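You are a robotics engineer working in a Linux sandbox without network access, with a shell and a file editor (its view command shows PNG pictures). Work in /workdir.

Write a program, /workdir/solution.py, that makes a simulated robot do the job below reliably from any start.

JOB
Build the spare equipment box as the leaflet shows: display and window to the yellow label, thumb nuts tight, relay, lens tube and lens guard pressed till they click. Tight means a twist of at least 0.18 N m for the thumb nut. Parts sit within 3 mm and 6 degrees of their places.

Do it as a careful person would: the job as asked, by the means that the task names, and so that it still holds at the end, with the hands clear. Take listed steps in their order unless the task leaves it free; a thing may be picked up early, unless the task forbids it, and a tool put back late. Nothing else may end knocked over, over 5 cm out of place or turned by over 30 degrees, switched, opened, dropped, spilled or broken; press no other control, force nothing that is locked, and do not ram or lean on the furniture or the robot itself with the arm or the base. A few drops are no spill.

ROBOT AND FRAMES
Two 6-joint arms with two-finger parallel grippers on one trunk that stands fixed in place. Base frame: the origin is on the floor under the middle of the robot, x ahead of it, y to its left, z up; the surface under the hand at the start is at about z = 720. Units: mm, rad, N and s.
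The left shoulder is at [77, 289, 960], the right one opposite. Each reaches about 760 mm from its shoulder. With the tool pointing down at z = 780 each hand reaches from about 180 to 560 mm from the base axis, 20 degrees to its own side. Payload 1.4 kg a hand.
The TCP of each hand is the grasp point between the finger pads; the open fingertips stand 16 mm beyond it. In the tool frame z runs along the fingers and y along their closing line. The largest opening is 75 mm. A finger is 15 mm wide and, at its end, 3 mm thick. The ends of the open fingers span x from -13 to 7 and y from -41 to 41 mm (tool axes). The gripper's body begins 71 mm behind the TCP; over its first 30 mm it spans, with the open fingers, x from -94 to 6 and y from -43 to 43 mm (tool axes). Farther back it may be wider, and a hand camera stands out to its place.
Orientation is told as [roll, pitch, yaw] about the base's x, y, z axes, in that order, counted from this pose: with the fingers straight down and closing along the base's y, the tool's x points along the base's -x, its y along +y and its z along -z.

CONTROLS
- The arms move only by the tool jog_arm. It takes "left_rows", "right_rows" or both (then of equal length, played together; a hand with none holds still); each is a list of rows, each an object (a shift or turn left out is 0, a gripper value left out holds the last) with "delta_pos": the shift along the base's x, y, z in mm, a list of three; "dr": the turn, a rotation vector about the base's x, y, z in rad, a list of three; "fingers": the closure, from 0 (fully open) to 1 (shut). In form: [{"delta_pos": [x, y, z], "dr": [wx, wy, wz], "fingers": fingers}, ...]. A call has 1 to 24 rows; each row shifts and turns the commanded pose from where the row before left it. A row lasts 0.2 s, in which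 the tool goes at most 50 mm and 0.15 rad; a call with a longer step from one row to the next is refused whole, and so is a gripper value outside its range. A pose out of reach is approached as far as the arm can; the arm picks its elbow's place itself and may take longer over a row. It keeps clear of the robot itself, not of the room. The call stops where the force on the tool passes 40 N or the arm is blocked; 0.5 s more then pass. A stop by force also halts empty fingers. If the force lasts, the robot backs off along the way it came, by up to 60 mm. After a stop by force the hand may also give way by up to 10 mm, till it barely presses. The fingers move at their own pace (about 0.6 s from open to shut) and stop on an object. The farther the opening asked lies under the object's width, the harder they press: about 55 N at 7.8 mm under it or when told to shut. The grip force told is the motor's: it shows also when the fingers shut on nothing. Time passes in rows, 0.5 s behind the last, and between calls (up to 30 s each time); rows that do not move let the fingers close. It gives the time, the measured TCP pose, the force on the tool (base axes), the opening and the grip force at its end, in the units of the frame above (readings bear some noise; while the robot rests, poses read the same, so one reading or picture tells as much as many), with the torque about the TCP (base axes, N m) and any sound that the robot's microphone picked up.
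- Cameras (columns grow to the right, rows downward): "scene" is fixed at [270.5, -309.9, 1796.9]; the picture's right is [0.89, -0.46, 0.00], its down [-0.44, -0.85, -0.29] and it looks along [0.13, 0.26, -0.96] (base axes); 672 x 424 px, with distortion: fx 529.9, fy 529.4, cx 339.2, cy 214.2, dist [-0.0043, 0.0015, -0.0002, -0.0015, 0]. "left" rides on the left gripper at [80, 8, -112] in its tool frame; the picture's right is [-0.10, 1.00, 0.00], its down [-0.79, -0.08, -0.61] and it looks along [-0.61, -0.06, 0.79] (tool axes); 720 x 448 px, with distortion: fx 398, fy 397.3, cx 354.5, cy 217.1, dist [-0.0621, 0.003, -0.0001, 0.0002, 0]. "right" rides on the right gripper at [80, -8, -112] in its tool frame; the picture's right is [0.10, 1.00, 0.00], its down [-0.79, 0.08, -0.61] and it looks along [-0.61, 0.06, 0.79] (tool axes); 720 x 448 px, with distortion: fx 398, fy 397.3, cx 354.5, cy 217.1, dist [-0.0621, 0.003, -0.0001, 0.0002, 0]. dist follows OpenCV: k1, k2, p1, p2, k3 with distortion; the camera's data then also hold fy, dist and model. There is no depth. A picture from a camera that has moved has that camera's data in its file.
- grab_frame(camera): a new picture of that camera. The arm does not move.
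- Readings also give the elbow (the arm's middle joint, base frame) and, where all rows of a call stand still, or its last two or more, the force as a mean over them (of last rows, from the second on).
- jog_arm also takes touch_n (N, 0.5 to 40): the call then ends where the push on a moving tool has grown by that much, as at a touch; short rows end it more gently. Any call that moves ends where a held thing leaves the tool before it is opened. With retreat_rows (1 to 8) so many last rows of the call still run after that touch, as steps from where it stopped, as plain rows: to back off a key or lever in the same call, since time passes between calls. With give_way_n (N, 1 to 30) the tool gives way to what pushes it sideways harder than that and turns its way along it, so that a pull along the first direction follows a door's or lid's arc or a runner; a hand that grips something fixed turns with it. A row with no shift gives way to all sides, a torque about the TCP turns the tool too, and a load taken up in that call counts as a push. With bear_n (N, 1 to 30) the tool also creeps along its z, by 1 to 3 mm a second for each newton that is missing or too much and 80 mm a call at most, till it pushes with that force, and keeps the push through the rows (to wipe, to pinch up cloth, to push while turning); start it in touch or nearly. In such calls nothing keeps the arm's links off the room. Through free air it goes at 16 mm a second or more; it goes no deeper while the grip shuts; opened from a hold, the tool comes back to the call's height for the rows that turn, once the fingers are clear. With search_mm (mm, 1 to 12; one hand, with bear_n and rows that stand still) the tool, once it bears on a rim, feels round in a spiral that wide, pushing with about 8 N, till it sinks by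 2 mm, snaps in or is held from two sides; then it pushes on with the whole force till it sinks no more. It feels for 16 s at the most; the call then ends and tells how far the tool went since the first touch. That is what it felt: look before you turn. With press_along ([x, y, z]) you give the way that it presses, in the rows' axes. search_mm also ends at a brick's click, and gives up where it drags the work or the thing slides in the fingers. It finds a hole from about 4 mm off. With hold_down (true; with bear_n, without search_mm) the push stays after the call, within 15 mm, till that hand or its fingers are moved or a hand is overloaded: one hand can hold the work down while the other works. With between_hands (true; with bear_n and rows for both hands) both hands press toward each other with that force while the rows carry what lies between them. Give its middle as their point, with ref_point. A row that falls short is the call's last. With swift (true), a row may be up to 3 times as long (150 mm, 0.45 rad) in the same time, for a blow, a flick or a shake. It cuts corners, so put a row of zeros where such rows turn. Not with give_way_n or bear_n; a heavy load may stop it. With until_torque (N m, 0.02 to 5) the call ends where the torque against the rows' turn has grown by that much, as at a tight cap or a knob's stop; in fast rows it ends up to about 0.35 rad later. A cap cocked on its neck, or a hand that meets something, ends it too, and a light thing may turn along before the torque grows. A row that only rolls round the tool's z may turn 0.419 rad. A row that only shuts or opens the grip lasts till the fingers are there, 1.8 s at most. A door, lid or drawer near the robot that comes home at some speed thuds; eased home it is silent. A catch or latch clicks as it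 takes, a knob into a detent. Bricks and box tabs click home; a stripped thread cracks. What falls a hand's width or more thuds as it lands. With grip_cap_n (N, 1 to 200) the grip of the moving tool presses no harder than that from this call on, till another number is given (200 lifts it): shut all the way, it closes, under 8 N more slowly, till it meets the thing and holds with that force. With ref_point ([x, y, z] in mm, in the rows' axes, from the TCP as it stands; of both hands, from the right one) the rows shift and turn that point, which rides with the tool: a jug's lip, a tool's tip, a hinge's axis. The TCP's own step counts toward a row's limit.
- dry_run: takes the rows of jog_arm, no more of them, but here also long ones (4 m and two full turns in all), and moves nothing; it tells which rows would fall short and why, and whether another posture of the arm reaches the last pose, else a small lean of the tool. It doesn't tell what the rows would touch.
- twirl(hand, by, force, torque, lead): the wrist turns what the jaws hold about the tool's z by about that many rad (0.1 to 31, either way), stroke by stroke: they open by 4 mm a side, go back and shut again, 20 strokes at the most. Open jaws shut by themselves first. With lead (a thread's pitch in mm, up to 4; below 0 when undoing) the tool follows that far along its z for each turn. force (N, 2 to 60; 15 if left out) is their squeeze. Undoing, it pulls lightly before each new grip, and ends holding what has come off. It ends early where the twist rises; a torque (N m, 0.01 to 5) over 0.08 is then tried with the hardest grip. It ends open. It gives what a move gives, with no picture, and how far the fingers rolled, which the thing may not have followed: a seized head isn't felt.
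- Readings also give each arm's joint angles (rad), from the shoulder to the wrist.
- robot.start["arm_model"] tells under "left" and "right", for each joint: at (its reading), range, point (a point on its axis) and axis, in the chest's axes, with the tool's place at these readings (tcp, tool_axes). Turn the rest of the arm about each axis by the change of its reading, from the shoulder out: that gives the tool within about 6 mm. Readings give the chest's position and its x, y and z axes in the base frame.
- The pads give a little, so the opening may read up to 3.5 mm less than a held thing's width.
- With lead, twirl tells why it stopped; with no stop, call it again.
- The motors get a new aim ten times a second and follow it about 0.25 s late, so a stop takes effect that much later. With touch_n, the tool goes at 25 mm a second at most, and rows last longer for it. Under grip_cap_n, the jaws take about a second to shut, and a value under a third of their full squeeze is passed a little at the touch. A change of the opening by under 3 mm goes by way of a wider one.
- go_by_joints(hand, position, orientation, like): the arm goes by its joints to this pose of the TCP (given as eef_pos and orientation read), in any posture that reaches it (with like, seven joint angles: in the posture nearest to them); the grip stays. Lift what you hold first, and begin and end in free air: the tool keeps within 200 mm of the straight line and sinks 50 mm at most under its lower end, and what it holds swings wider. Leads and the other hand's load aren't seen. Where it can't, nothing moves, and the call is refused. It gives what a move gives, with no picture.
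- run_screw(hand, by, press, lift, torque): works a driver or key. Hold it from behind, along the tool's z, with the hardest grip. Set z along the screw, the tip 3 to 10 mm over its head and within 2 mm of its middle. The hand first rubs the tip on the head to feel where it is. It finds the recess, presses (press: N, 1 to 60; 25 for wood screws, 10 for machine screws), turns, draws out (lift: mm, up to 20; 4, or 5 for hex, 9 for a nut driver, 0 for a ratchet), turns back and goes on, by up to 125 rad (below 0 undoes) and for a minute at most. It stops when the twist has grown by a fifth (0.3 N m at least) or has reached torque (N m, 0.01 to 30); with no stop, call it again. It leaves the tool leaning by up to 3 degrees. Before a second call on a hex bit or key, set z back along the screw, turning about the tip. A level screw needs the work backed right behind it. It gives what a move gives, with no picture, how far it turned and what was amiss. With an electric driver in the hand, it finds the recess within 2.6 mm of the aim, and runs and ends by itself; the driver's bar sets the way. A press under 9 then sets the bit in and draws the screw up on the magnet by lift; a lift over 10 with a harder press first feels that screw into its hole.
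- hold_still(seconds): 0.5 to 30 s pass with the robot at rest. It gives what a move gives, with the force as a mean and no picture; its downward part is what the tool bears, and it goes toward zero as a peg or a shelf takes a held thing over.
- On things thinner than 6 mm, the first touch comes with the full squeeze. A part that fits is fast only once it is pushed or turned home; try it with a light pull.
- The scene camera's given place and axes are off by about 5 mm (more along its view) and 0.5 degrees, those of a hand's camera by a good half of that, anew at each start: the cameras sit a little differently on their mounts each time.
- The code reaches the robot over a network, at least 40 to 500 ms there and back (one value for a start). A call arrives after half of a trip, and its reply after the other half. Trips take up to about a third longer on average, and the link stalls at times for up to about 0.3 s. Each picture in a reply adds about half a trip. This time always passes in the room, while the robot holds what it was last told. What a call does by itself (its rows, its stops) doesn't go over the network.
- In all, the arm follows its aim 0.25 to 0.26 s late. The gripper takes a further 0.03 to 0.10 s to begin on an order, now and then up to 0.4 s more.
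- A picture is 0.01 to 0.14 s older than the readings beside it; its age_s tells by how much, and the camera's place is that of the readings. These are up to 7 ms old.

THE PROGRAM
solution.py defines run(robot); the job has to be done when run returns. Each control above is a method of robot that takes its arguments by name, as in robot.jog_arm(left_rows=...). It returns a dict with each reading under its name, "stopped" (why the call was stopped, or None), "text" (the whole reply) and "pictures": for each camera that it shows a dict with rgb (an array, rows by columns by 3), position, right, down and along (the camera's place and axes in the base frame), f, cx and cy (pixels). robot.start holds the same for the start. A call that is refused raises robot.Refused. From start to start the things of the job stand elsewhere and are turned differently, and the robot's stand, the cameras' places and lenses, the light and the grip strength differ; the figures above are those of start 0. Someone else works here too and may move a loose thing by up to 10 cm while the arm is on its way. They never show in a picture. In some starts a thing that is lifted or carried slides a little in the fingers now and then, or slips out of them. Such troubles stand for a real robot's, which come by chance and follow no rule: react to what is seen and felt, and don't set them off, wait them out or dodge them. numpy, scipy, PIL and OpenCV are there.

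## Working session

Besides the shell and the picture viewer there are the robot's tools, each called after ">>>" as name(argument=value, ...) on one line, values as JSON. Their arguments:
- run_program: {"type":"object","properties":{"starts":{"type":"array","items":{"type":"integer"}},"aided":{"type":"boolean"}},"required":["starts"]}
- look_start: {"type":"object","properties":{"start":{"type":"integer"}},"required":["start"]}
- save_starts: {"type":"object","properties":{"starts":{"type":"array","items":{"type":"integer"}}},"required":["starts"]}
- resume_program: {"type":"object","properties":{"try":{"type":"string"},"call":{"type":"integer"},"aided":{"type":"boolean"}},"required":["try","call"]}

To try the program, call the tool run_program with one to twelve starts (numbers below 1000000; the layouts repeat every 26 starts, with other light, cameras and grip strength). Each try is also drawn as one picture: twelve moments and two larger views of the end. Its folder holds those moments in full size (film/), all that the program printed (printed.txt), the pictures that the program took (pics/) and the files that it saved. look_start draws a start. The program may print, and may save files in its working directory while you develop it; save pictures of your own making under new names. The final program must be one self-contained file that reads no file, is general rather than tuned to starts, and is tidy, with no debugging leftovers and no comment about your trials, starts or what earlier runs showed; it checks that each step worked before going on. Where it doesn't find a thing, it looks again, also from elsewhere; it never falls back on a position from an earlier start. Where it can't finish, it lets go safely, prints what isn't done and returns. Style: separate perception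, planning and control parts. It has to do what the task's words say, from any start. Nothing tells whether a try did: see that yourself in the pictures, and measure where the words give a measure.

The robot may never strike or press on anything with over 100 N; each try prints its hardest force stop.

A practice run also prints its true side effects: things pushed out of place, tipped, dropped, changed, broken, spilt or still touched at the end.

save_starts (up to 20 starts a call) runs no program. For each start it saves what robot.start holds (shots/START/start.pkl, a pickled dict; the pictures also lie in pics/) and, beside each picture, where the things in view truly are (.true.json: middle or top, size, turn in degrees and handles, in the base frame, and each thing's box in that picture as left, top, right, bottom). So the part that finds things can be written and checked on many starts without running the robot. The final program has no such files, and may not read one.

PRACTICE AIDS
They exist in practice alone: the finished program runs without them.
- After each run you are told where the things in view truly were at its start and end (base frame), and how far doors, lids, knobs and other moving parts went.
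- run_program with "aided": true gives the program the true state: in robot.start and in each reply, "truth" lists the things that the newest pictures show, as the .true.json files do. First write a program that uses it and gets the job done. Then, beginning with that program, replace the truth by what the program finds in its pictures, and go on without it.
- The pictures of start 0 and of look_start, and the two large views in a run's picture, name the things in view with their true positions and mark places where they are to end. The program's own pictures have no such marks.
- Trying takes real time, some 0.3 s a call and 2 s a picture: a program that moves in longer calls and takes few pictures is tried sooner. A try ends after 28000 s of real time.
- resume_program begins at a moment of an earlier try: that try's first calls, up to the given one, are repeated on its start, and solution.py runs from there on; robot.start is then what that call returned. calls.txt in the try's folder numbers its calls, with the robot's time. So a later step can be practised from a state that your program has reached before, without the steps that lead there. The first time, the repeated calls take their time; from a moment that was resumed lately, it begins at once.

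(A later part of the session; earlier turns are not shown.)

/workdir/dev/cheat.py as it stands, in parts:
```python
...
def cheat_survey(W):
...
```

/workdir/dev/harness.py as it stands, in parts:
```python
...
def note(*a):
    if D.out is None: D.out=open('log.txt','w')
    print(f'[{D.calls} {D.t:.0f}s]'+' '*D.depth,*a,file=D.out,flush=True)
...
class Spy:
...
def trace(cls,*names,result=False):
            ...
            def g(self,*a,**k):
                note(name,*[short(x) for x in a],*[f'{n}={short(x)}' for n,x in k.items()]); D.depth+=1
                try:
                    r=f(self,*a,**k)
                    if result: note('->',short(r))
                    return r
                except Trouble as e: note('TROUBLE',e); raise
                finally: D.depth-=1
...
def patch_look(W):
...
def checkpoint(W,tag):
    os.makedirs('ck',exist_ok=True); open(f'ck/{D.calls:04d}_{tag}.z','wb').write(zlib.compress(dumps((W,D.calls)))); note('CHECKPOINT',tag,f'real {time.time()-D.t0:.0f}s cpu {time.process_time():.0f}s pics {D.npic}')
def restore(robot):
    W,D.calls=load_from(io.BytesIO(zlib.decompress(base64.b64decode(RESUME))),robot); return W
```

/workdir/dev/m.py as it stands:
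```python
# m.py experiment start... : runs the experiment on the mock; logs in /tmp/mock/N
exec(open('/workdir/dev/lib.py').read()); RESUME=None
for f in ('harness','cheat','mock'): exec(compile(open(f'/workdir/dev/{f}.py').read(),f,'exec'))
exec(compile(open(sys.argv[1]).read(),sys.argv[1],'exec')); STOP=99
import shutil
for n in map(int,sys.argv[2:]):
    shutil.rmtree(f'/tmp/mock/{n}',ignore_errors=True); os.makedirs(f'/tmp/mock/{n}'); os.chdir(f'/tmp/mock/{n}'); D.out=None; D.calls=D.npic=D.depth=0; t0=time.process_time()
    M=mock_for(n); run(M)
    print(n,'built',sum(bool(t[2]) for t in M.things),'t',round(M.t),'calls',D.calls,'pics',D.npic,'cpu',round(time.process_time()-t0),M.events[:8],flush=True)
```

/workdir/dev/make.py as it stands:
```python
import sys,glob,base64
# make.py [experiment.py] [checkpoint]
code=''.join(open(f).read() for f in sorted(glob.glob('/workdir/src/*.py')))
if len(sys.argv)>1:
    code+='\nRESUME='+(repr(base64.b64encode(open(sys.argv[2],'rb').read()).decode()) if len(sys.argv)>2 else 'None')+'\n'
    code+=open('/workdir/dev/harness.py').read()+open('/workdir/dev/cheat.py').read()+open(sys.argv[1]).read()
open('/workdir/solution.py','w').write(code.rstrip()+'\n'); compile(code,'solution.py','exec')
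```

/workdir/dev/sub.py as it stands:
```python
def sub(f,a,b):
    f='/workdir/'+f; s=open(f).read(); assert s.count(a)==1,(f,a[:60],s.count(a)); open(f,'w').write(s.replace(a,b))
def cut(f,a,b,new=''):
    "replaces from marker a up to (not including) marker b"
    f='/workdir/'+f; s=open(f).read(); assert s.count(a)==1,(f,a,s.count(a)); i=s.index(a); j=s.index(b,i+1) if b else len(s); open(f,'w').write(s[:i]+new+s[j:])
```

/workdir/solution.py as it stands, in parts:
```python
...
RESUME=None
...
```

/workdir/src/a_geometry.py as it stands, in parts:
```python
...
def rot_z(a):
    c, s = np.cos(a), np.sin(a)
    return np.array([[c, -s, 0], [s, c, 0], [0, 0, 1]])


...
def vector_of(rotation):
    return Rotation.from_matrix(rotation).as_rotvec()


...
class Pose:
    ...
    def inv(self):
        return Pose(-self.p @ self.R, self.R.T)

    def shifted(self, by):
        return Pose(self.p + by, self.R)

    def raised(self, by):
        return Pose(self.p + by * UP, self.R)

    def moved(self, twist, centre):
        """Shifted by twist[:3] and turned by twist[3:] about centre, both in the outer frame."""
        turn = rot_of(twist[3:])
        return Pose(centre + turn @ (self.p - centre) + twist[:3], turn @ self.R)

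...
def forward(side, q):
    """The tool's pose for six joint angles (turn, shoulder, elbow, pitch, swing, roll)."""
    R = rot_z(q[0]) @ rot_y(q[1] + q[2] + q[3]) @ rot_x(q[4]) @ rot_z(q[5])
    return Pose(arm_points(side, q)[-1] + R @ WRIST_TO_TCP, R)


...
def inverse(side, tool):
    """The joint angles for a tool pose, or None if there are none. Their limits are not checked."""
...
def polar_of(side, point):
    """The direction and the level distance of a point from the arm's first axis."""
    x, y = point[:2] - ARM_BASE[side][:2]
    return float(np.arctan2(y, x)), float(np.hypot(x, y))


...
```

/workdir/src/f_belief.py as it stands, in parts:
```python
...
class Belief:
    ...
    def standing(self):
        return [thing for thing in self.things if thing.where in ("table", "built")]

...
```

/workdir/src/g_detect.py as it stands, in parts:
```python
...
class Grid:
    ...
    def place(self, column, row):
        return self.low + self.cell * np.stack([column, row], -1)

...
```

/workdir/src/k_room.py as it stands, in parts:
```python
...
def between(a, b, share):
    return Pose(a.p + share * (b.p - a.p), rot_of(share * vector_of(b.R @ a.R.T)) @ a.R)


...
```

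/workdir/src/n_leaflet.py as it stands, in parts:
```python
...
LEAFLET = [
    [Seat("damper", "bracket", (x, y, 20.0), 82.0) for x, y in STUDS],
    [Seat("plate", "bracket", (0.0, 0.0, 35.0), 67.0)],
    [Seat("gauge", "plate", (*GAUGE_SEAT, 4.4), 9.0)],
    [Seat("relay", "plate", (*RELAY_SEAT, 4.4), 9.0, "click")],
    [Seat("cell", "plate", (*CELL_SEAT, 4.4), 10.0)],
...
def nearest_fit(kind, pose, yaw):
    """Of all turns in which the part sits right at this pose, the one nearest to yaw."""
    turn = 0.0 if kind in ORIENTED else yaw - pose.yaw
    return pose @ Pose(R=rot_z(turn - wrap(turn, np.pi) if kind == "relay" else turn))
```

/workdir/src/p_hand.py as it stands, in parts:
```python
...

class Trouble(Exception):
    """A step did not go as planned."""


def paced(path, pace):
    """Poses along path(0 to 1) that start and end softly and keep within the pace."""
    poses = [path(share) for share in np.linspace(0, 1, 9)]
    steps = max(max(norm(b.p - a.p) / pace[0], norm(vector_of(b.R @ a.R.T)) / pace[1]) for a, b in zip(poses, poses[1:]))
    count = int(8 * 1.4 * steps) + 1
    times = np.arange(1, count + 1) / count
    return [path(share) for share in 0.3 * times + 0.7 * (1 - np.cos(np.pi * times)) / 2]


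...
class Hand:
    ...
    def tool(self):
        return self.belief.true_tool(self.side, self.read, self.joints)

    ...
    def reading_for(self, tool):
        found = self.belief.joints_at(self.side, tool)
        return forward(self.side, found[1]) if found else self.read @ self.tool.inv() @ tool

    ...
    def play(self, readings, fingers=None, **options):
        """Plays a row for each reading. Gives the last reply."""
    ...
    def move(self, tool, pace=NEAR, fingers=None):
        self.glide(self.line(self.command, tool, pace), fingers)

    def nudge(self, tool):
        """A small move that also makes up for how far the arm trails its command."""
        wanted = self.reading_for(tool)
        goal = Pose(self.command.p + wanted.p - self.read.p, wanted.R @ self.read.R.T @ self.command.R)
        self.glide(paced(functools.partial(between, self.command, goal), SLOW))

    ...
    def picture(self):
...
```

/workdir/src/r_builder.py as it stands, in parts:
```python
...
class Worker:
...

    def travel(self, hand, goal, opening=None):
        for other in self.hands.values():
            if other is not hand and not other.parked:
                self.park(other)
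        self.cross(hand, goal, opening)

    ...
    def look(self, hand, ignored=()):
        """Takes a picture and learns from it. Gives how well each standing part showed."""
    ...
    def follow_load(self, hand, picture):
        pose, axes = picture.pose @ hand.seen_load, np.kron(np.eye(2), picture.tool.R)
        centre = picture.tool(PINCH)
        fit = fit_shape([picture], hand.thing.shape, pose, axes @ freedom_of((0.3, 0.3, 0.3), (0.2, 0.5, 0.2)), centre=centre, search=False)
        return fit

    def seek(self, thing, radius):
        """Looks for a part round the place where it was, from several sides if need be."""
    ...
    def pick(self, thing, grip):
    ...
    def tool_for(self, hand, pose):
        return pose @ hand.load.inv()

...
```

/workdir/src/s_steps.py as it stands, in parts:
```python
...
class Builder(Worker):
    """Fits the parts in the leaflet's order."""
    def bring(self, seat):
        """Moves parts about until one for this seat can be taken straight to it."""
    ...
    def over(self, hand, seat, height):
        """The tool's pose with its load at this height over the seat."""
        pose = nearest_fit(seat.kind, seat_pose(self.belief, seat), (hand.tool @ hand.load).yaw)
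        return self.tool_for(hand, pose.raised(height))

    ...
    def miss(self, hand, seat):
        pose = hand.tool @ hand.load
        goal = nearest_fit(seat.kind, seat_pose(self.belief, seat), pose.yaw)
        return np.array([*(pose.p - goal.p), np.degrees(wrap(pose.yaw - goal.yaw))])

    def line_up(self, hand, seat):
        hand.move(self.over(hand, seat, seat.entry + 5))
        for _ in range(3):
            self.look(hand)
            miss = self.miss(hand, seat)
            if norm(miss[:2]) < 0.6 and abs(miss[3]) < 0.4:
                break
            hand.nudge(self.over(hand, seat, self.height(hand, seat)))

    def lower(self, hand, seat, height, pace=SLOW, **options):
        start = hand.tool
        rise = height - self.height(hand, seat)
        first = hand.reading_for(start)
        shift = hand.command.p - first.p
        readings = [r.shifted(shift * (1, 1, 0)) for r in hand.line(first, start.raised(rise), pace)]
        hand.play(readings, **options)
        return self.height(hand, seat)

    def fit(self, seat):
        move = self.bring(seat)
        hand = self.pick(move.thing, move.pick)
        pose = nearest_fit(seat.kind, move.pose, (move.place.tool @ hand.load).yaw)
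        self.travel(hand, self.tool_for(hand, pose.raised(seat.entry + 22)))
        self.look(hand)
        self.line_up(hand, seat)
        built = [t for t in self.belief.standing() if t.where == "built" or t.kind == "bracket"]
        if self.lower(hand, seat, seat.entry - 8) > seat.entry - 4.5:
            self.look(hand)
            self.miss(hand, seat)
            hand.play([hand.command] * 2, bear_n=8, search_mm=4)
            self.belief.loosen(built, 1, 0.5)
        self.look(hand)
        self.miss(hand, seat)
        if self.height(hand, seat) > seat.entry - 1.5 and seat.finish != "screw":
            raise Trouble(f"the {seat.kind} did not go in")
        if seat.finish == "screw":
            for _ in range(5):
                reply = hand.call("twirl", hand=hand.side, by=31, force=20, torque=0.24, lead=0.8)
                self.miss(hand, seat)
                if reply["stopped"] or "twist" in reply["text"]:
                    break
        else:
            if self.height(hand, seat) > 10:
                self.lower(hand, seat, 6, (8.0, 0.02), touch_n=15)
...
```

```bash
cd /workdir; awk '/fit Seat/{f++} f>=1' runs/019_start28/log.txt | grep -v "follow_load\|miss \|File\|\^\^" | cut -c1-420 | head -50;  echo; grep -v "follow_load\|miss \|File\|\^\^" runs/019_start34/log.txt | tail -16 | cut -c1-300
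```

```text
[154 298s] fit Seat(damper (-58.0, 40.0, 20.0))
[154 298s]  bring Seat(damper (-58.0, 40.0, 20.0))
[154 298s]   -> M(damper#1 G(left w20 t0 h-4 o40 c0.1 at[323. 281. 740.] ) -> P([316.8 -69.1 740. ] y130) h-25)
[154 298s]  pick damper#1 G(left w20 t0 h-4 o40 c0.1 at[323. 281. 740.] )
[155 303s]     ~ jog_a l 11 [  61.7  216.2 -121.3]  at [321.4, 278.6, 790.0] F [0.4, -0.5, 1.5] op 39.4  
[156 303s]     look damper#1:0.88/76[-0.2 -0.2] damper#3:0.85/68[-0.1  0.4] sleeve#11:0.48/25[-0.5 -0.2] drier#9:0.70/56[-0.1 -0.1] | low:  tool [323.6 279.8 788.7]
[157 306s]     ~ jog_a l 3 [  0.3   0.8 -30.1]  at [321.7, 278.8, 757.9] F [1.0, -0.8, 0.3] op 39.4  
[158 306s]     look damper#1:0.84/83[-0.2 -0.2] damper#3:0.84/76[-0.1  0.4] sleeve#11:0.16/9[-0.5 -0.2] drier#9:0.69/60[-0.1 -0.1] | low:  tool [324.  279.8 756.4]
[159 308s]     ~ jog_a l 2 [ -0.2   0.1 -15.1]  at [321.7, 278.9, 742.8] F [1.9, -0.9, -0.1] op 39.4  
[160 308s]     look damper#1:0.80/86[-0.1 -0.2] damper#3:0.83/79[-0.1  0.4] drier#9:0.71/61[-0.1 -0.1] sleeve#12:0.77/4[0.3 0.1] | low:  tool [324.3 279.8 741.3]
[161 310s]     ~ jog_a l 2 [0. 0. 0.]  at [321.3, 279.1, 742.2] F [-0.5, -0.4, 0.8] op 17.8  
[162 310s]     look damper#1:0.70/44[ 0.8 -0.5] damper#3:0.83/36[-0.1  0.4] drier#9:0.71/61[-0.1 -0.1] sleeve#12:0.78/3[0.3 0.1] | low:  tool [323.9 280.1 740.6]
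[163 312s]     ~ jog_a l 2 [ 0.1 -0.8 21.1]  at [321.4, 279.4, 763.2] F [2.0, -0.9, -1.9] op 18.1  
[164 317s]    ~ jog_a l 21 [  -4.4 -333.3  106.9]  at [317.9, -54.1, 870.1] F [-3.1, 3.3, -0.4] op 17.7  
[165 317s]   -> Fit(P([318.5 -67.9 845.2] y51) 0.71 45)
[165 317s]    look bracket#0:0.75/182[-0.4  0.2] damper#4:0.91/57[-0.4  0.2] damper#2:0.92/52[ 0.5 -0.2] nut#17:0.88/12[0.2 0.1] | low:  tool [318.7 -66.7 865.8]
[165 317s]    held P([318.8 -67.1 845.2] y51) true [318.0, -68.0] [845.0, 860.0] yaw 48.0 tilt 1 [([310.0, 1.0], 130.0)]
[165 317s]  line_up left Seat(damper (-58.0, 40.0, 20.0))
[166 319s]     ~ jog_a l 2 [ -0.8  -1.7 -17.2]  at [315.4, -54.9, 851.4] F [4.8, -4.6, -0.4] op 17.7  
[167 319s]    -> Fit(P([316.1 -67.9 826. ] y51) 0.70 45)
[167 319s]     look bracket#0:0.73/155[-0.4  0.2] damper#4:0.89/59[-0.3  0.1] damper#2:0.92/54[ 0.5 -0.2] nut#17:0.89/11[0.2 0.1] | low:  tool [316.6 -66.8 846.7]
[167 319s]     held P([316.6 -67.3 826.1] y51) true [316.0, -68.0] [826.0, 841.0] yaw 48.0 tilt 1 [([310.0, 1.0], 130.0)]
[167 319s]    -> [-0.3  1.6 86.1  0. ]
[168 321s]     ~ jog_a l 1 [ 0.3 -1.6  0.1]  at [316.2, -57.1, 852.7] F [-2.1, 2.4, -0.4] op 17.7  
[169 321s]    -> Fit(P([317.2 -70.3 827.8] y51) 0.69 45)
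[169 321s]     look bracket#0:0.76/158[-0.3  0.2] damper#4:0.90/59[-0.3  0.1] damper#2:0.94/54[ 0.5 -0.3] nut#17:0.89/13[0.2 0.1] | low:  tool [317.5 -69.2 848.6]
[169 321s]     held P([317.6 -69.8 828. ] y51) true [317.0, -71.0] [828.0, 843.0] yaw 48.0 tilt 1 [([310.0, 1.0], 130.0)]
[169 321s]    -> [ 0.7 -0.9 88.   0. ]
[170 323s]     ~ jog_a l 1 [-0.6  0.8  0.1]  at [315.4, -56.8, 852.1] F [4.1, -4.4, -0.1] op 17.7  
[171 323s]    -> Fit(P([315.6 -70.  826.8] y51) 0.70 45)
[171 323s]     look bracket#0:0.76/157[-0.3  0.2] damper#4:0.90/59[-0.3  0.1] damper#2:0.93/54[ 0.5 -0.3] nut#17:0.88/14[0.2 0.1] | low:  tool [316.2 -68.9 847.6]
[171 323s]     held P([316.1 -69.4 827. ] y51) true [315.0, -70.0] [827.0, 842.0] yaw 48.0 tilt 0 [([310.0, 1.0], 130.0)]
[171 323s]    -> [-0.9 -0.5 87.   0. ]
[172 325s]     ~ jog_a l 1 [ 0.7  0.5 -0.2]  at [316.8, -56.6, 852.8] F [1.3, -2.0, 0.6] op 17.7  
[172 325s]  lower left Seat(damper (-58.0, 40.0, 20.0)) 74.00
[173 327s]     ~ jog_a l 5 [ -0.   -0.1 -12.8]  at [315.6, -56.0, 846.3] F [3.4, -4.4, 9.4] op 17.7  
[173 327s]   -> 81.20
[174 327s]   -> Fit(P([315.5 -70.  822.1] y51) 0.71 45)
[174 327s]    look bracket#0:0.75/153[-0.3  0.2] damper#4:0.90/60[-0.3  0.1] damper#2:0.93/56[ 0.5 -0.3] nut#17:0.90/14[0.2 0.1] | low:  tool [316.1 -68.5 842.9]
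[174 327s]    held P([316.  -69.  822.3] y51) true [315.0, -70.0] [822.0, 837.0] yaw 48.0 tilt 0 [([310.0, 1.0], 130.0)]
[174 327s]   -> [-1.  -0.2 82.3  0. ]
[175 345s]    ~ jog_a l 2 [0. 0. 0.] {'bear_n': np.int64(8), 'search_mm': np.int64(4)} at [315.8, -55.8, 846.4] F [2.1, -3.0, 10.3] op 17.7  the left tool went since the first touch: [0.1, 0.5, 0.1]
[176 345s]   -> Fit(P([314.9 -69.8 822.1] y51) 0.73 45)
[176 345s]    look bracket#0:0.72/151[-0.3 -0. ] damper#4:0.90/60[-0.3  0.1] damper#2:0.93/56[ 0.5 -0.3] nut#17:0.86/17[0.2 0.1] | low:  tool [316.1 -68.3 842.9]
[176 345s]    held P([315.6 -69.  822.3] y51) true [315.0, -70.0] [822.0, 838.0] yaw 47.0 tilt 1 [([310.0, 1.0], 130.0)]
[176 345s]   -> [-1.4  0.  82.3  0. ]
[176 345s]  TROUBLE the damper did not go in
[176 345s] Traceback (most recent call last):
    W.fit(seat); W.done+=1; checkpoint(W,f'{W.done}{seat.kind}')
    r=f(self,*a,**k)

[119 196s]  pick damper#2 G(right w20 t0 h17 o40 c0.0 at[ 387. -200.  740.] )
[119 196s]   park left
[120 204s]      ~ jog_a l 22 [-52.2 479.9  71.6]  at [207.6, 508.4, 980.7] F [0.8, 2.0, 1.2] op 25.1  
[121 209s]     ~ jog_a r 19 [ 172.8  289.1 -194.9]  at [389.7, -199.7, 787.3] F [4.0, 1.5, -0.5] op 39.8  
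[122 209s]     look damper#2:0.03/76[ 42.2 -29.7] damper#4:0.90/67[ 0.4 -0.1] cell#8:0.82/63[-0.2 -0.4] bracket#0:0.86/90[0.2 0.7] | low:  tool [ 388.3 -198.8  786.3]
[122 209s]   TROUBLE the damper is not where it was
[122 209s]  TROUBLE the damper is not where it was
[122 209s] Traceback (most recent call last):
    W.fit(seat); W.done+=1; checkpoint(W,f'{W.done}{seat.kind}')
    r=f(self,*a,**k)
    hand = self.pick(move.thing, move.pick)
    r=f(self,*a,**k)
    hand = self.reach_for(thing, grip)
    raise Trouble(f"the {thing.kind} is not where it was")
<run_path>.Trouble: the damper is not where it was
```

```bash
cd /workdir; python - <<'E'
exec(open('dev/sub.py').read())
sub('src/r_builder.py','''        return fit

''','''        hand.seen_load = picture.pose.inv() @ fit.pose
        return fit

''')
E
cat > dev/e2.py <<'E'
patch_look(Worker)
def run(robot):
  robot=Spy(robot)
  try:
    W=restore(robot); seat=LEAFLET[0][0]; move=W.bring(seat); h=W.pick(move.thing,move.pick)
    pose=nearest_fit(seat.kind,move.pose,(move.place.tool@h.load).yaw)
    W.travel(h,W.tool_for(h,pose.raised(seat.entry+22))); W.look(h); W.move=move; checkpoint(W,'over')
    goal=h.reading_for(W.over(h,seat,seat.entry+4)); rng=np.random.default_rng(0); bear=polar_of(h.side,goal.p)[0]; Rz=rot_z(-bear)
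    for name,lead,rise,steps in (('A',(0.012,0,0,0,0.01,0.03),12,3),('B',(0,0,0,0,0,0),12,3),('C',(0.012,0,0,0,0.01,0.03),12,8),('D',(0.008,0,0,0,0,0),12,-6)):
        for k in range(7):
            off=np.array([*rng.normal(size=2)*0.8,0])*(k>1); g=goal.shifted(off); top=g.raised(rise)
            aside=forward(h.side,inverse(h.side,top)+lead)@forward(h.side,inverse(h.side,top)).inv()@top
            if steps>0: rows=[aside]*2+[between(aside,top,0.6),top]+[g.raised(rise*(1-(n+1)/steps)) for n in range(steps)]
            else: rows=[aside]*2+[between(aside,g,(n+1)/-steps) for n in range(-steps)]
            h.play(rows); W.look(h); m=W.miss(h,seat)
            note('RES',name,'cmd',(Rz@off).round(2).tolist(),'read-cmd',(Rz@(h.read.p-g.p)).round(2).tolist(),np.degrees(Rz@vector_of(h.read.R@g.R.T)).round(2).tolist(),'true-cmd',(Rz@(m[:3]-off-(0,0,seat.entry+4))).round(2).tolist())
  except Exception: note(traceback.format_exc()); print('failed')
E
ls runs/019_start28/ck; python dev/make.py dev/e2.py runs/019_start28/ck/*drawn.z
```

```text
0054_survey.z
0154_drawn.z
```

>>> resume_program(try="019_start28", call=154, aided=true)

```text
start 28: the program ran to its end; ended at 406 s after 67 calls; force stops 0; side effects: eb damper1 is still touched; picture: runs/020_start28/film.png
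truly, at the start (base frame, mm): stud bracket middle [597.0, -18.0, 771.0], turned -145.0 degrees; damper middle [323.0, 281.0, 727.0], turned 72.0 degrees; spacer sleeve middle [446.0, 238.0, 743.0], turned -166.0 degrees; damper middle [332.0, 14.0, 727.0], turned 136.0 degrees; spacer sleeve middle [483.0, 117.0, 743.0], turned -41.0 degrees; damper middle [372.0, 285.0, 727.0], turned 72.0 degrees; spacer sleeve middle [452.0, 4.0, 743.0], turned -157.0 degrees; damper middle [326.0, -100.0, 727.0], turned 75.0 degrees; spacer sleeve middle [646.0, 136.0, 743.0], turned 175.0 degrees; carrier plate middle [596.0, 250.0, 727.0], turned -94.0 degrees; spare gauge middle [596.0, -362.0, 741.0], turned -98.0 degrees; backup cell middle [537.0, 113.0, 737.0], turned 34.0 degrees; drier cartridge middle [404.0, 46.0, 737.0], turned 73.0 degrees; hood middle [572.0, -215.0, 755.0], turned -174.0 degrees; thumb nut middle [410.0, -9.0, 727.0], turned 175.0 degrees; thumb nut middle [435.0, -159.0, 727.0], turned -21.0 degrees
truly, at the end (base frame, mm): stud bracket middle [310.0, 2.0, 771.0], turned 131.0 degrees; damper middle [315.0, -65.0, 833.0], turned 46.0 degrees; spacer sleeve middle [446.0, 238.0, 743.0], turned -166.0 degrees; damper middle [338.0, -186.0, 727.0], turned 109.0 degrees; spacer sleeve middle [483.0, 117.0, 743.0], turned -41.0 degrees; damper middle [372.0, 285.0, 727.0], turned 72.0 degrees; spacer sleeve middle [445.0, -274.0, 743.0], turned 118.0 degrees; damper middle [279.0, -141.0, 727.0], turned 74.0 degrees; spacer sleeve middle [646.0, 136.0, 743.0], turned 175.0 degrees; carrier plate middle [596.0, 250.0, 727.0], turned -94.0 degrees; spare gauge middle [596.0, -362.0, 741.0], turned -98.0 degrees; backup cell middle [537.0,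 113.0, 737.0], turned 34.0 degrees; drier cartridge middle [398.0, 150.0, 737.0], turned 85.0 degrees; hood middle [572.0, -215.0, 755.0], turned -174.0 degrees; thumb nut middle [397.0, -223.0, 727.0], turned 172.0 degrees; thumb nut middle [435.0, -159.0, 727.0], turned -21.0 degrees
```

```bash
cd /workdir; grep "RES\|Trace\|Error\|CHECK" runs/020_start28/log.txt | cut -c1-200
```

```text
[165 310s] CHECKPOINT over real 246s cpu 4s pics 5
[167 314s] RES A cmd [0.0, 0.0, 0.0] read-cmd [-0.11, -0.75, 1.26] [-0.18, -0.3, -0.13] true-cmd [-0.58, -0.62, 1.34]
[169 317s] RES A cmd [0.0, 0.0, 0.0] read-cmd [-0.73, -0.92, 0.36] [-0.08, -0.24, -0.25] true-cmd [-1.11, -1.04, 0.57]
[171 320s] RES A cmd [-0.49, -0.18, 0.0] read-cmd [-0.64, 0.41, 1.26] [-0.08, -0.04, -0.2] true-cmd [-1.34, 0.1, 1.31]
[173 323s] RES A cmd [-0.0, 1.29, 0.0] read-cmd [0.09, -0.58, 1.26] [-0.05, -0.09, -0.15] true-cmd [-0.58, -0.28, 1.65]
[175 326s] RES A cmd [0.49, -1.05, 0.0] read-cmd [-0.86, -0.75, 0.66] [-0.21, -0.25, -0.13] true-cmd [-1.76, -1.0, 0.66]
[177 329s] RES A cmd [-0.32, -0.38, 0.0] read-cmd [-0.16, -1.21, 1.96] [-0.28, -0.36, -0.12] true-cmd [-0.84, -1.32, 2.31]
[179 332s] RES A cmd [-0.95, -1.61, 0.0] read-cmd [0.55, -0.05, 1.56] [-0.34, -0.26, -0.12] true-cmd [-0.16, -0.61, 2.06]
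[181 335s] RES B cmd [0.0, 0.0, 0.0] read-cmd [0.75, -0.76, 2.76] [-0.21, -0.25, -0.01] true-cmd [0.01, -2.35, 3.31]
[183 338s] RES B cmd [0.0, 0.0, 0.0] read-cmd [0.85, -0.96, 1.26] [-0.21, -0.25, -0.13] true-cmd [-0.02, -2.61, 1.83]
[185 342s] RES B cmd [-0.48, 0.76, 0.0] read-cmd [-0.27, -1.54, 2.06] [-0.27, -0.16, -0.13] true-cmd [-1.23, -3.11, 2.47]
[187 344s] RES B cmd [-0.95, 0.56, 0.0] read-cmd [0.51, -1.08, 1.86] [-0.21, -0.25, -0.13] true-cmd [-0.32, -2.6, 2.41]
[189 348s] RES B cmd [-0.54, -0.27, 0.0] read-cmd [0.94, -0.12, 1.96] [-0.21, -0.25, -0.13] true-cmd [-0.01, -1.6, 2.51]
[191 351s] RES B cmd [0.36, 0.63, 0.0] read-cmd [-0.27, -0.42, 0.46] [-0.21, -0.25, -0.13] true-cmd [-1.2, -2.33, 1.21]
[193 354s] RES B cmd [0.25, -0.91, 0.0] read-cmd [-0.73, 0.67, 1.26] [-0.21, -0.25, -0.13] true-cmd [-1.69, -0.72, 2.04]
[195 358s] RES C cmd [0.0, 0.0, 0.0] read-cmd [-0.14, -0.11, 0.66] [-0.08, -0.04, -0.38] true-cmd [-1.47, -0.17, 1.16]
[197 362s] RES C cmd [0.0, 0.0, 0.0] read-cmd [-0.07, -0.53, 1.96] [-0.18, -0.3, -0.01] true-cmd [-1.15, -0.67, 2.72]
[199 366s] RES C cmd [-0.43, 0.15, 0.0] read-cmd [-0.05, -0.39, 0.96] [-0.17, -0.1, -0.02] true-cmd [-1.15, -0.45, 1.74]
[201 370s] RES C cmd [-0.13, 0.31, 0.0] read-cmd [-0.63, -0.59, 1.86] [-0.18, -0.3, -0.13] true-cmd [-1.56, -0.71, 2.53]
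[203 374s] RES C cmd [-0.22, -0.48, 0.0] read-cmd [-1.18, 0.67, 0.26] [-0.23, 0.0, -0.02] true-cmd [-2.37, -0.3, 0.77]
[205 378s] RES C cmd [-0.6, 1.21, 0.0] read-cmd [0.25, 0.43, 1.36] [-0.08, -0.24, 0.09] true-cmd [-0.71, 0.17, 2.2]
[207 382s] RES C cmd [-1.57, -0.11, 0.0] read-cmd [0.08, -0.51, 2.16] [-0.02, -0.14, -0.15] true-cmd [-0.94, -0.79, 2.91]
[209 385s] RES D cmd [0.0, 0.0, 0.0] read-cmd [-1.09, 0.45, -1.24] [-0.04, 0.12, 0.13] true-cmd [-2.29, -0.22, -0.64]
[211 389s] RES D cmd [0.0, 0.0, 0.0] read-cmd [-0.27, 0.22, 1.56] [-0.05, -0.09, 0.08] true-cmd [-1.35, -0.03, 2.23]
[213 392s] RES D cmd [-0.59, 1.86, 0.0] read-cmd [-2.31, 0.02, 0.36] [-0.08, -0.04, 0.14] true-cmd [-3.54, 0.3, 0.9]
[215 395s] RES D cmd [-0.01, 1.78, 0.0] read-cmd [-1.16, -0.42, 2.16] [-0.08, -0.24, 0.15] true-cmd [-2.09, -0.4, 2.94]
[217 399s] RES D cmd [0.95, -0.34, 0.0] read-cmd [-1.45, 0.24, 1.06] [-0.05, -0.09, 0.02] true-cmd [-2.53, 0.01, 1.7]
[219 402s] RES D cmd [-0.43, 0.31, 0.0] read-cmd [-2.47, 0.71, 0.76] [-0.05, -0.09, 0.02] true-cmd [-3.74, 0.7, 1.37]
[221 405s] RES D cmd [-0.86, -0.65, 0.0] read-cmd [-2.99, 0.87, 0.26] [-0.08, -0.04, -0.03] true-cmd [-4.3, 0.98, 0.77]
```

```bash
cd /workdir
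python - <<'E'
exec(open('dev/sub.py').read())
cut('src/p_hand.py','    def nudge(','    def travel(','''    def stroke(self, goal, depth, circling=0.0):
        """Comes down to the reading `goal` and on by depth, always from the same side, as the joints have play.

        With circling the tool goes round while it sinks, so that its load slides over the rim it meets."""
        top = goal.raised(10)
        joints = inverse(self.side, top)
        aside = forward(self.side, joints + LEAD_IN)
        rows = [self.command.raised(max(top.p[2] - self.command.p[2], 0))] * 2 + [aside, aside, between(aside, top, 0.6), top]
        if circling:
            turn = rot_z(joints[0])
            for n in range(36):
                wide, angle = circling * min(n / 3, 1, (35 - n) / 6), n * np.pi / 3.5
                height = np.interp(n, (0, 3, 29, 35), (6, -1, -7.5, -depth))
                rows.append(goal.shifted(turn @ (wide * np.cos(angle), 1.6 * wide * np.sin(angle), height)))
        else:
            rows += [goal.raised(height) for height in np.linspace(10, -depth, int(depth / 3.5) + 4)[1:]]
        return self.play(rows)

''')
sub('src/p_hand.py','\n\n\nclass Trouble','\nLEAD_IN = np.array([0.012, 0, 0, 0, 0.01, 0.03])\n\n\nclass Trouble')
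sub('src/p_hand.py','def paced(','''class Missing(Trouble):
    """A part is not where it was believed to be."""

    def __init__(self, thing):
        super().__init__(f"the {thing.kind} is not where it was")
        self.thing = thing


def paced(''')
sub('src/r_builder.py','raise Trouble(f"the {thing.kind} is not where it was")','raise Missing(thing)')
cut('src/s_steps.py','    def line_up(','    def lower(','''    def enter(self, hand, seat):
        """Strokes down until the load is past the rim, aiming anew after each stroke that was not."""
        hand.stroke(hand.reading_for(self.over(hand, seat, seat.entry + 3)), 0)
        self.look(hand)
        goal = hand.reading_for(self.over(hand, seat, seat.entry + 3))
        for attempt in range(10):
            hand.stroke(goal, 12, self.circling(seat, attempt))
            self.look(hand)
            miss = self.miss(hand, seat)
            if miss[2] < seat.entry - 2.5:
                if not self.again(seat, attempt):
                    return
                continue
            pose = hand.tool @ hand.load
            goal = goal.moved(-np.array([*miss[:2], 0, 0, 0, np.radians(miss[3])]) / min(attempt + 2, 3), pose.p - hand.tool.p + hand.read.p)
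        raise Trouble(f"the {seat.kind} did not go in")

    def circling(self, seat, attempt):
        return 1.8 * (attempt % 2)

    def again(self, seat, attempt):
        return False

''')
cut('src/s_steps.py','        self.line_up(hand, seat)\n','        if seat.finish == "screw":','''        built = [t for t in self.belief.standing() if t.where == "built" or t.kind == "bracket"]
        self.enter(hand, seat)
''')
sub('src/s_steps.py','    def fit(self, seat):','''    def insist(self, step, *arguments):
        for _ in range(3):
            try:
                return step(*arguments)
            except Missing as missing:
                self.seek(missing.thing, 110)

    def fit(self, seat):''')
E
cat > dev/e1.py <<'E'
Builder.again=lambda s,seat,n: n<7 and (seat.kind in('cell',)) or n<3 and (seat.kind in ('plate','gauge','relay','tube') or s.done==0)
trace(Worker,'pick','put_down','clear_away','pull','park','seek'); trace(Builder,'fit','enter'); trace(Hand,'stroke'); trace(Builder,'bring','miss','lower',result=True); patch_look(Worker)
def run(robot):
    robot=Spy(robot)
    try:
        if RESUME: W=restore(robot)
        else:
            W=Builder(robot); W.done=0; cheat_survey(W); checkpoint(W,'survey')
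            W.insist(W.draw_bracket); checkpoint(W,'drawn')
        for seat in [s for step in LEAFLET for s in step][W.done:STOP]:
            W.insist(W.fit,seat); W.done+=1; checkpoint(W,f'{W.done}{seat.kind}')
    except Exception: note(traceback.format_exc()); print('failed')
STOP=20
E
python dev/m.py dev/e1.py 28; tail -4 /tmp/mock/28/log.txt; python dev/make.py dev/e1.py runs/019_start28/ck/*drawn.z
```

```text
failed
28 built 19 t 1132 calls 661 pics 262 cpu 163 []
  File "/workdir/src/s_steps.py", line 21, in bring
    raise Trouble(f"no {seat.kind} is at hand")
Trouble: no guard is at hand
```

```bash
cd /workdir && ls -la src dev && wc -l src/* solution.py
```

```text
dev:
total 252
drwxr-xr-x  3 agent agent  4096 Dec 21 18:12 .
drwxr-xr-x 10 agent agent  4096 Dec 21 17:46 ..
-rw-r--r--  1 agent agent  4368 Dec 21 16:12 base0.py
drwxr-xr-x  2 agent agent  4096 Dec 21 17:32 cache
-rw-r--r--  1 agent agent  1774 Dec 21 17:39 cheat.py
-rw-r--r--  1 agent agent 54347 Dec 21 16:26 dims.pkl
-rw-r--r--  1 agent agent  6241 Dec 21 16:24 dims.py
-rw-r--r--  1 agent agent   790 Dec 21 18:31 e1.py
-rw-r--r--  1 agent agent  1419 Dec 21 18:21 e2.py
-rw-r--r--  1 agent agent  6759 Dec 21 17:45 harness.py
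-rw-r--r--  1 agent agent   705 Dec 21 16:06 k0.py
-rw-r--r--  1 agent agent  1579 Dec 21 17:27 k1.py
-rw-r--r--  1 agent agent  4036 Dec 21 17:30 k2.py
-rw-r--r--  1 agent agent  1644 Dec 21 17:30 k3.py
-rw-r--r--  1 agent agent   741 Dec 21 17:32 k4.py
-rw-r--r--  1 agent agent  4388 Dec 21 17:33 k5.py
-rw-r--r--  1 agent agent   458 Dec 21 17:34 k6.py
-rw-r--r--  1 agent agent   614 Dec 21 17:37 k7.py
-rw-r--r--  1 agent agent  1307 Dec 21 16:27 kin.py
-rw-r--r--  1 agent agent  2115 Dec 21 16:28 kin2.py
-rw-r--r--  1 agent agent   821 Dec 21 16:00 lay.py
-rw-r--r--  1 agent agent  1535 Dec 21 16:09 lay2.py
-rw-r--r--  1 agent agent   315 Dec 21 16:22 lib.py
-rw-r--r--  1 agent agent   709 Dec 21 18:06 m.py
-rw-r--r--  1 agent agent   488 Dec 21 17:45 make.py
-rw-r--r--  1 agent agent  9376 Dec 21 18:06 mock.py
-rw-r--r--  1 agent agent   615 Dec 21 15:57 mont.py
-rw-r--r--  1 agent agent   378 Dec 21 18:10 sub.py
-rw-r--r--  1 agent agent  1659 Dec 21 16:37 survey0.py
-rw-r--r--  1 agent agent  1328 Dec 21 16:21 t1.py
-rw-r--r--  1 agent agent   840 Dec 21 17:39 t10.py
-rw-r--r--  1 agent agent   944 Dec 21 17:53 t11.py
-rw-r--r--  1 agent agent   350 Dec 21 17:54 t12.py
-rw-r--r--  1 agent agent   973 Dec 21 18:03 t13.py
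-rw-r--r--  1 agent agent   572 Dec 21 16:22 t2.py
-rw-r--r--  1 agent agent   599 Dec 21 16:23 t3.py
-rw-r--r--  1 agent agent   872 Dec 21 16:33 t4.py
-rw-r--r--  1 agent agent   936 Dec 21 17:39 t5.py
-rw-r--r--  1 agent agent  2378 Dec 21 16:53 t6.py
-rw-r--r--  1 agent agent  1278 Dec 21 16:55 t7.py
-rw-r--r--  1 agent agent   584 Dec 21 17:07 t8.py
-rw-r--r--  1 agent agent   493 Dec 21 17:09 t9.py
-rw-r--r--  1 agent agent  4718 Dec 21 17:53 util.py

src:
total 120
drwxr-xr-x  2 agent agent  4096 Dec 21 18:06 .
drwxr-xr-x 10 agent agent  4096 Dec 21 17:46 ..
-rw-r--r--  1 agent agent  6482 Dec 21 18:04 a_geometry.py
-rw-r--r--  1 agent agent  6379 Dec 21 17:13 b_shapes.py
-rw-r--r--  1 agent agent  2576 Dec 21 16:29 c_parts.py
-rw-r--r--  1 agent agent  2940 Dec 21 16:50 d_view.py
-rw-r--r--  1 agent agent  9982 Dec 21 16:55 e_fit.py
-rw-r--r--  1 agent agent 10044 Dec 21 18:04 f_belief.py
-rw-r--r--  1 agent agent  9901 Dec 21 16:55 g_detect.py
-rw-r--r--  1 agent agent  8030 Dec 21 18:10 k_room.py
-rw-r--r--  1 agent agent  6885 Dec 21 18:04 l_grips.py
-rw-r--r--  1 agent agent  5636 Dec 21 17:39 m_drag.py
-rw-r--r--  1 agent agent  1493 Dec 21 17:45 n_leaflet.py
-rw-r--r--  1 agent agent  6849 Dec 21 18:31 p_hand.py
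-rw-r--r--  1 agent agent  7493 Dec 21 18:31 r_builder.py
-rw-r--r--  1 agent agent  5255 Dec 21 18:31 s_steps.py
   187 src/a_geometry.py
   162 src/b_shapes.py
    45 src/c_parts.py
    62 src/d_view.py
   200 src/e_fit.py
   197 src/f_belief.py
   192 src/g_detect.py
   168 src/k_room.py
   164 src/l_grips.py
   104 src/m_drag.py
    39 src/n_leaflet.py
   148 src/p_hand.py
   168 src/r_builder.py
   113 src/s_steps.py
  2082 solution.py
  4031 total
```

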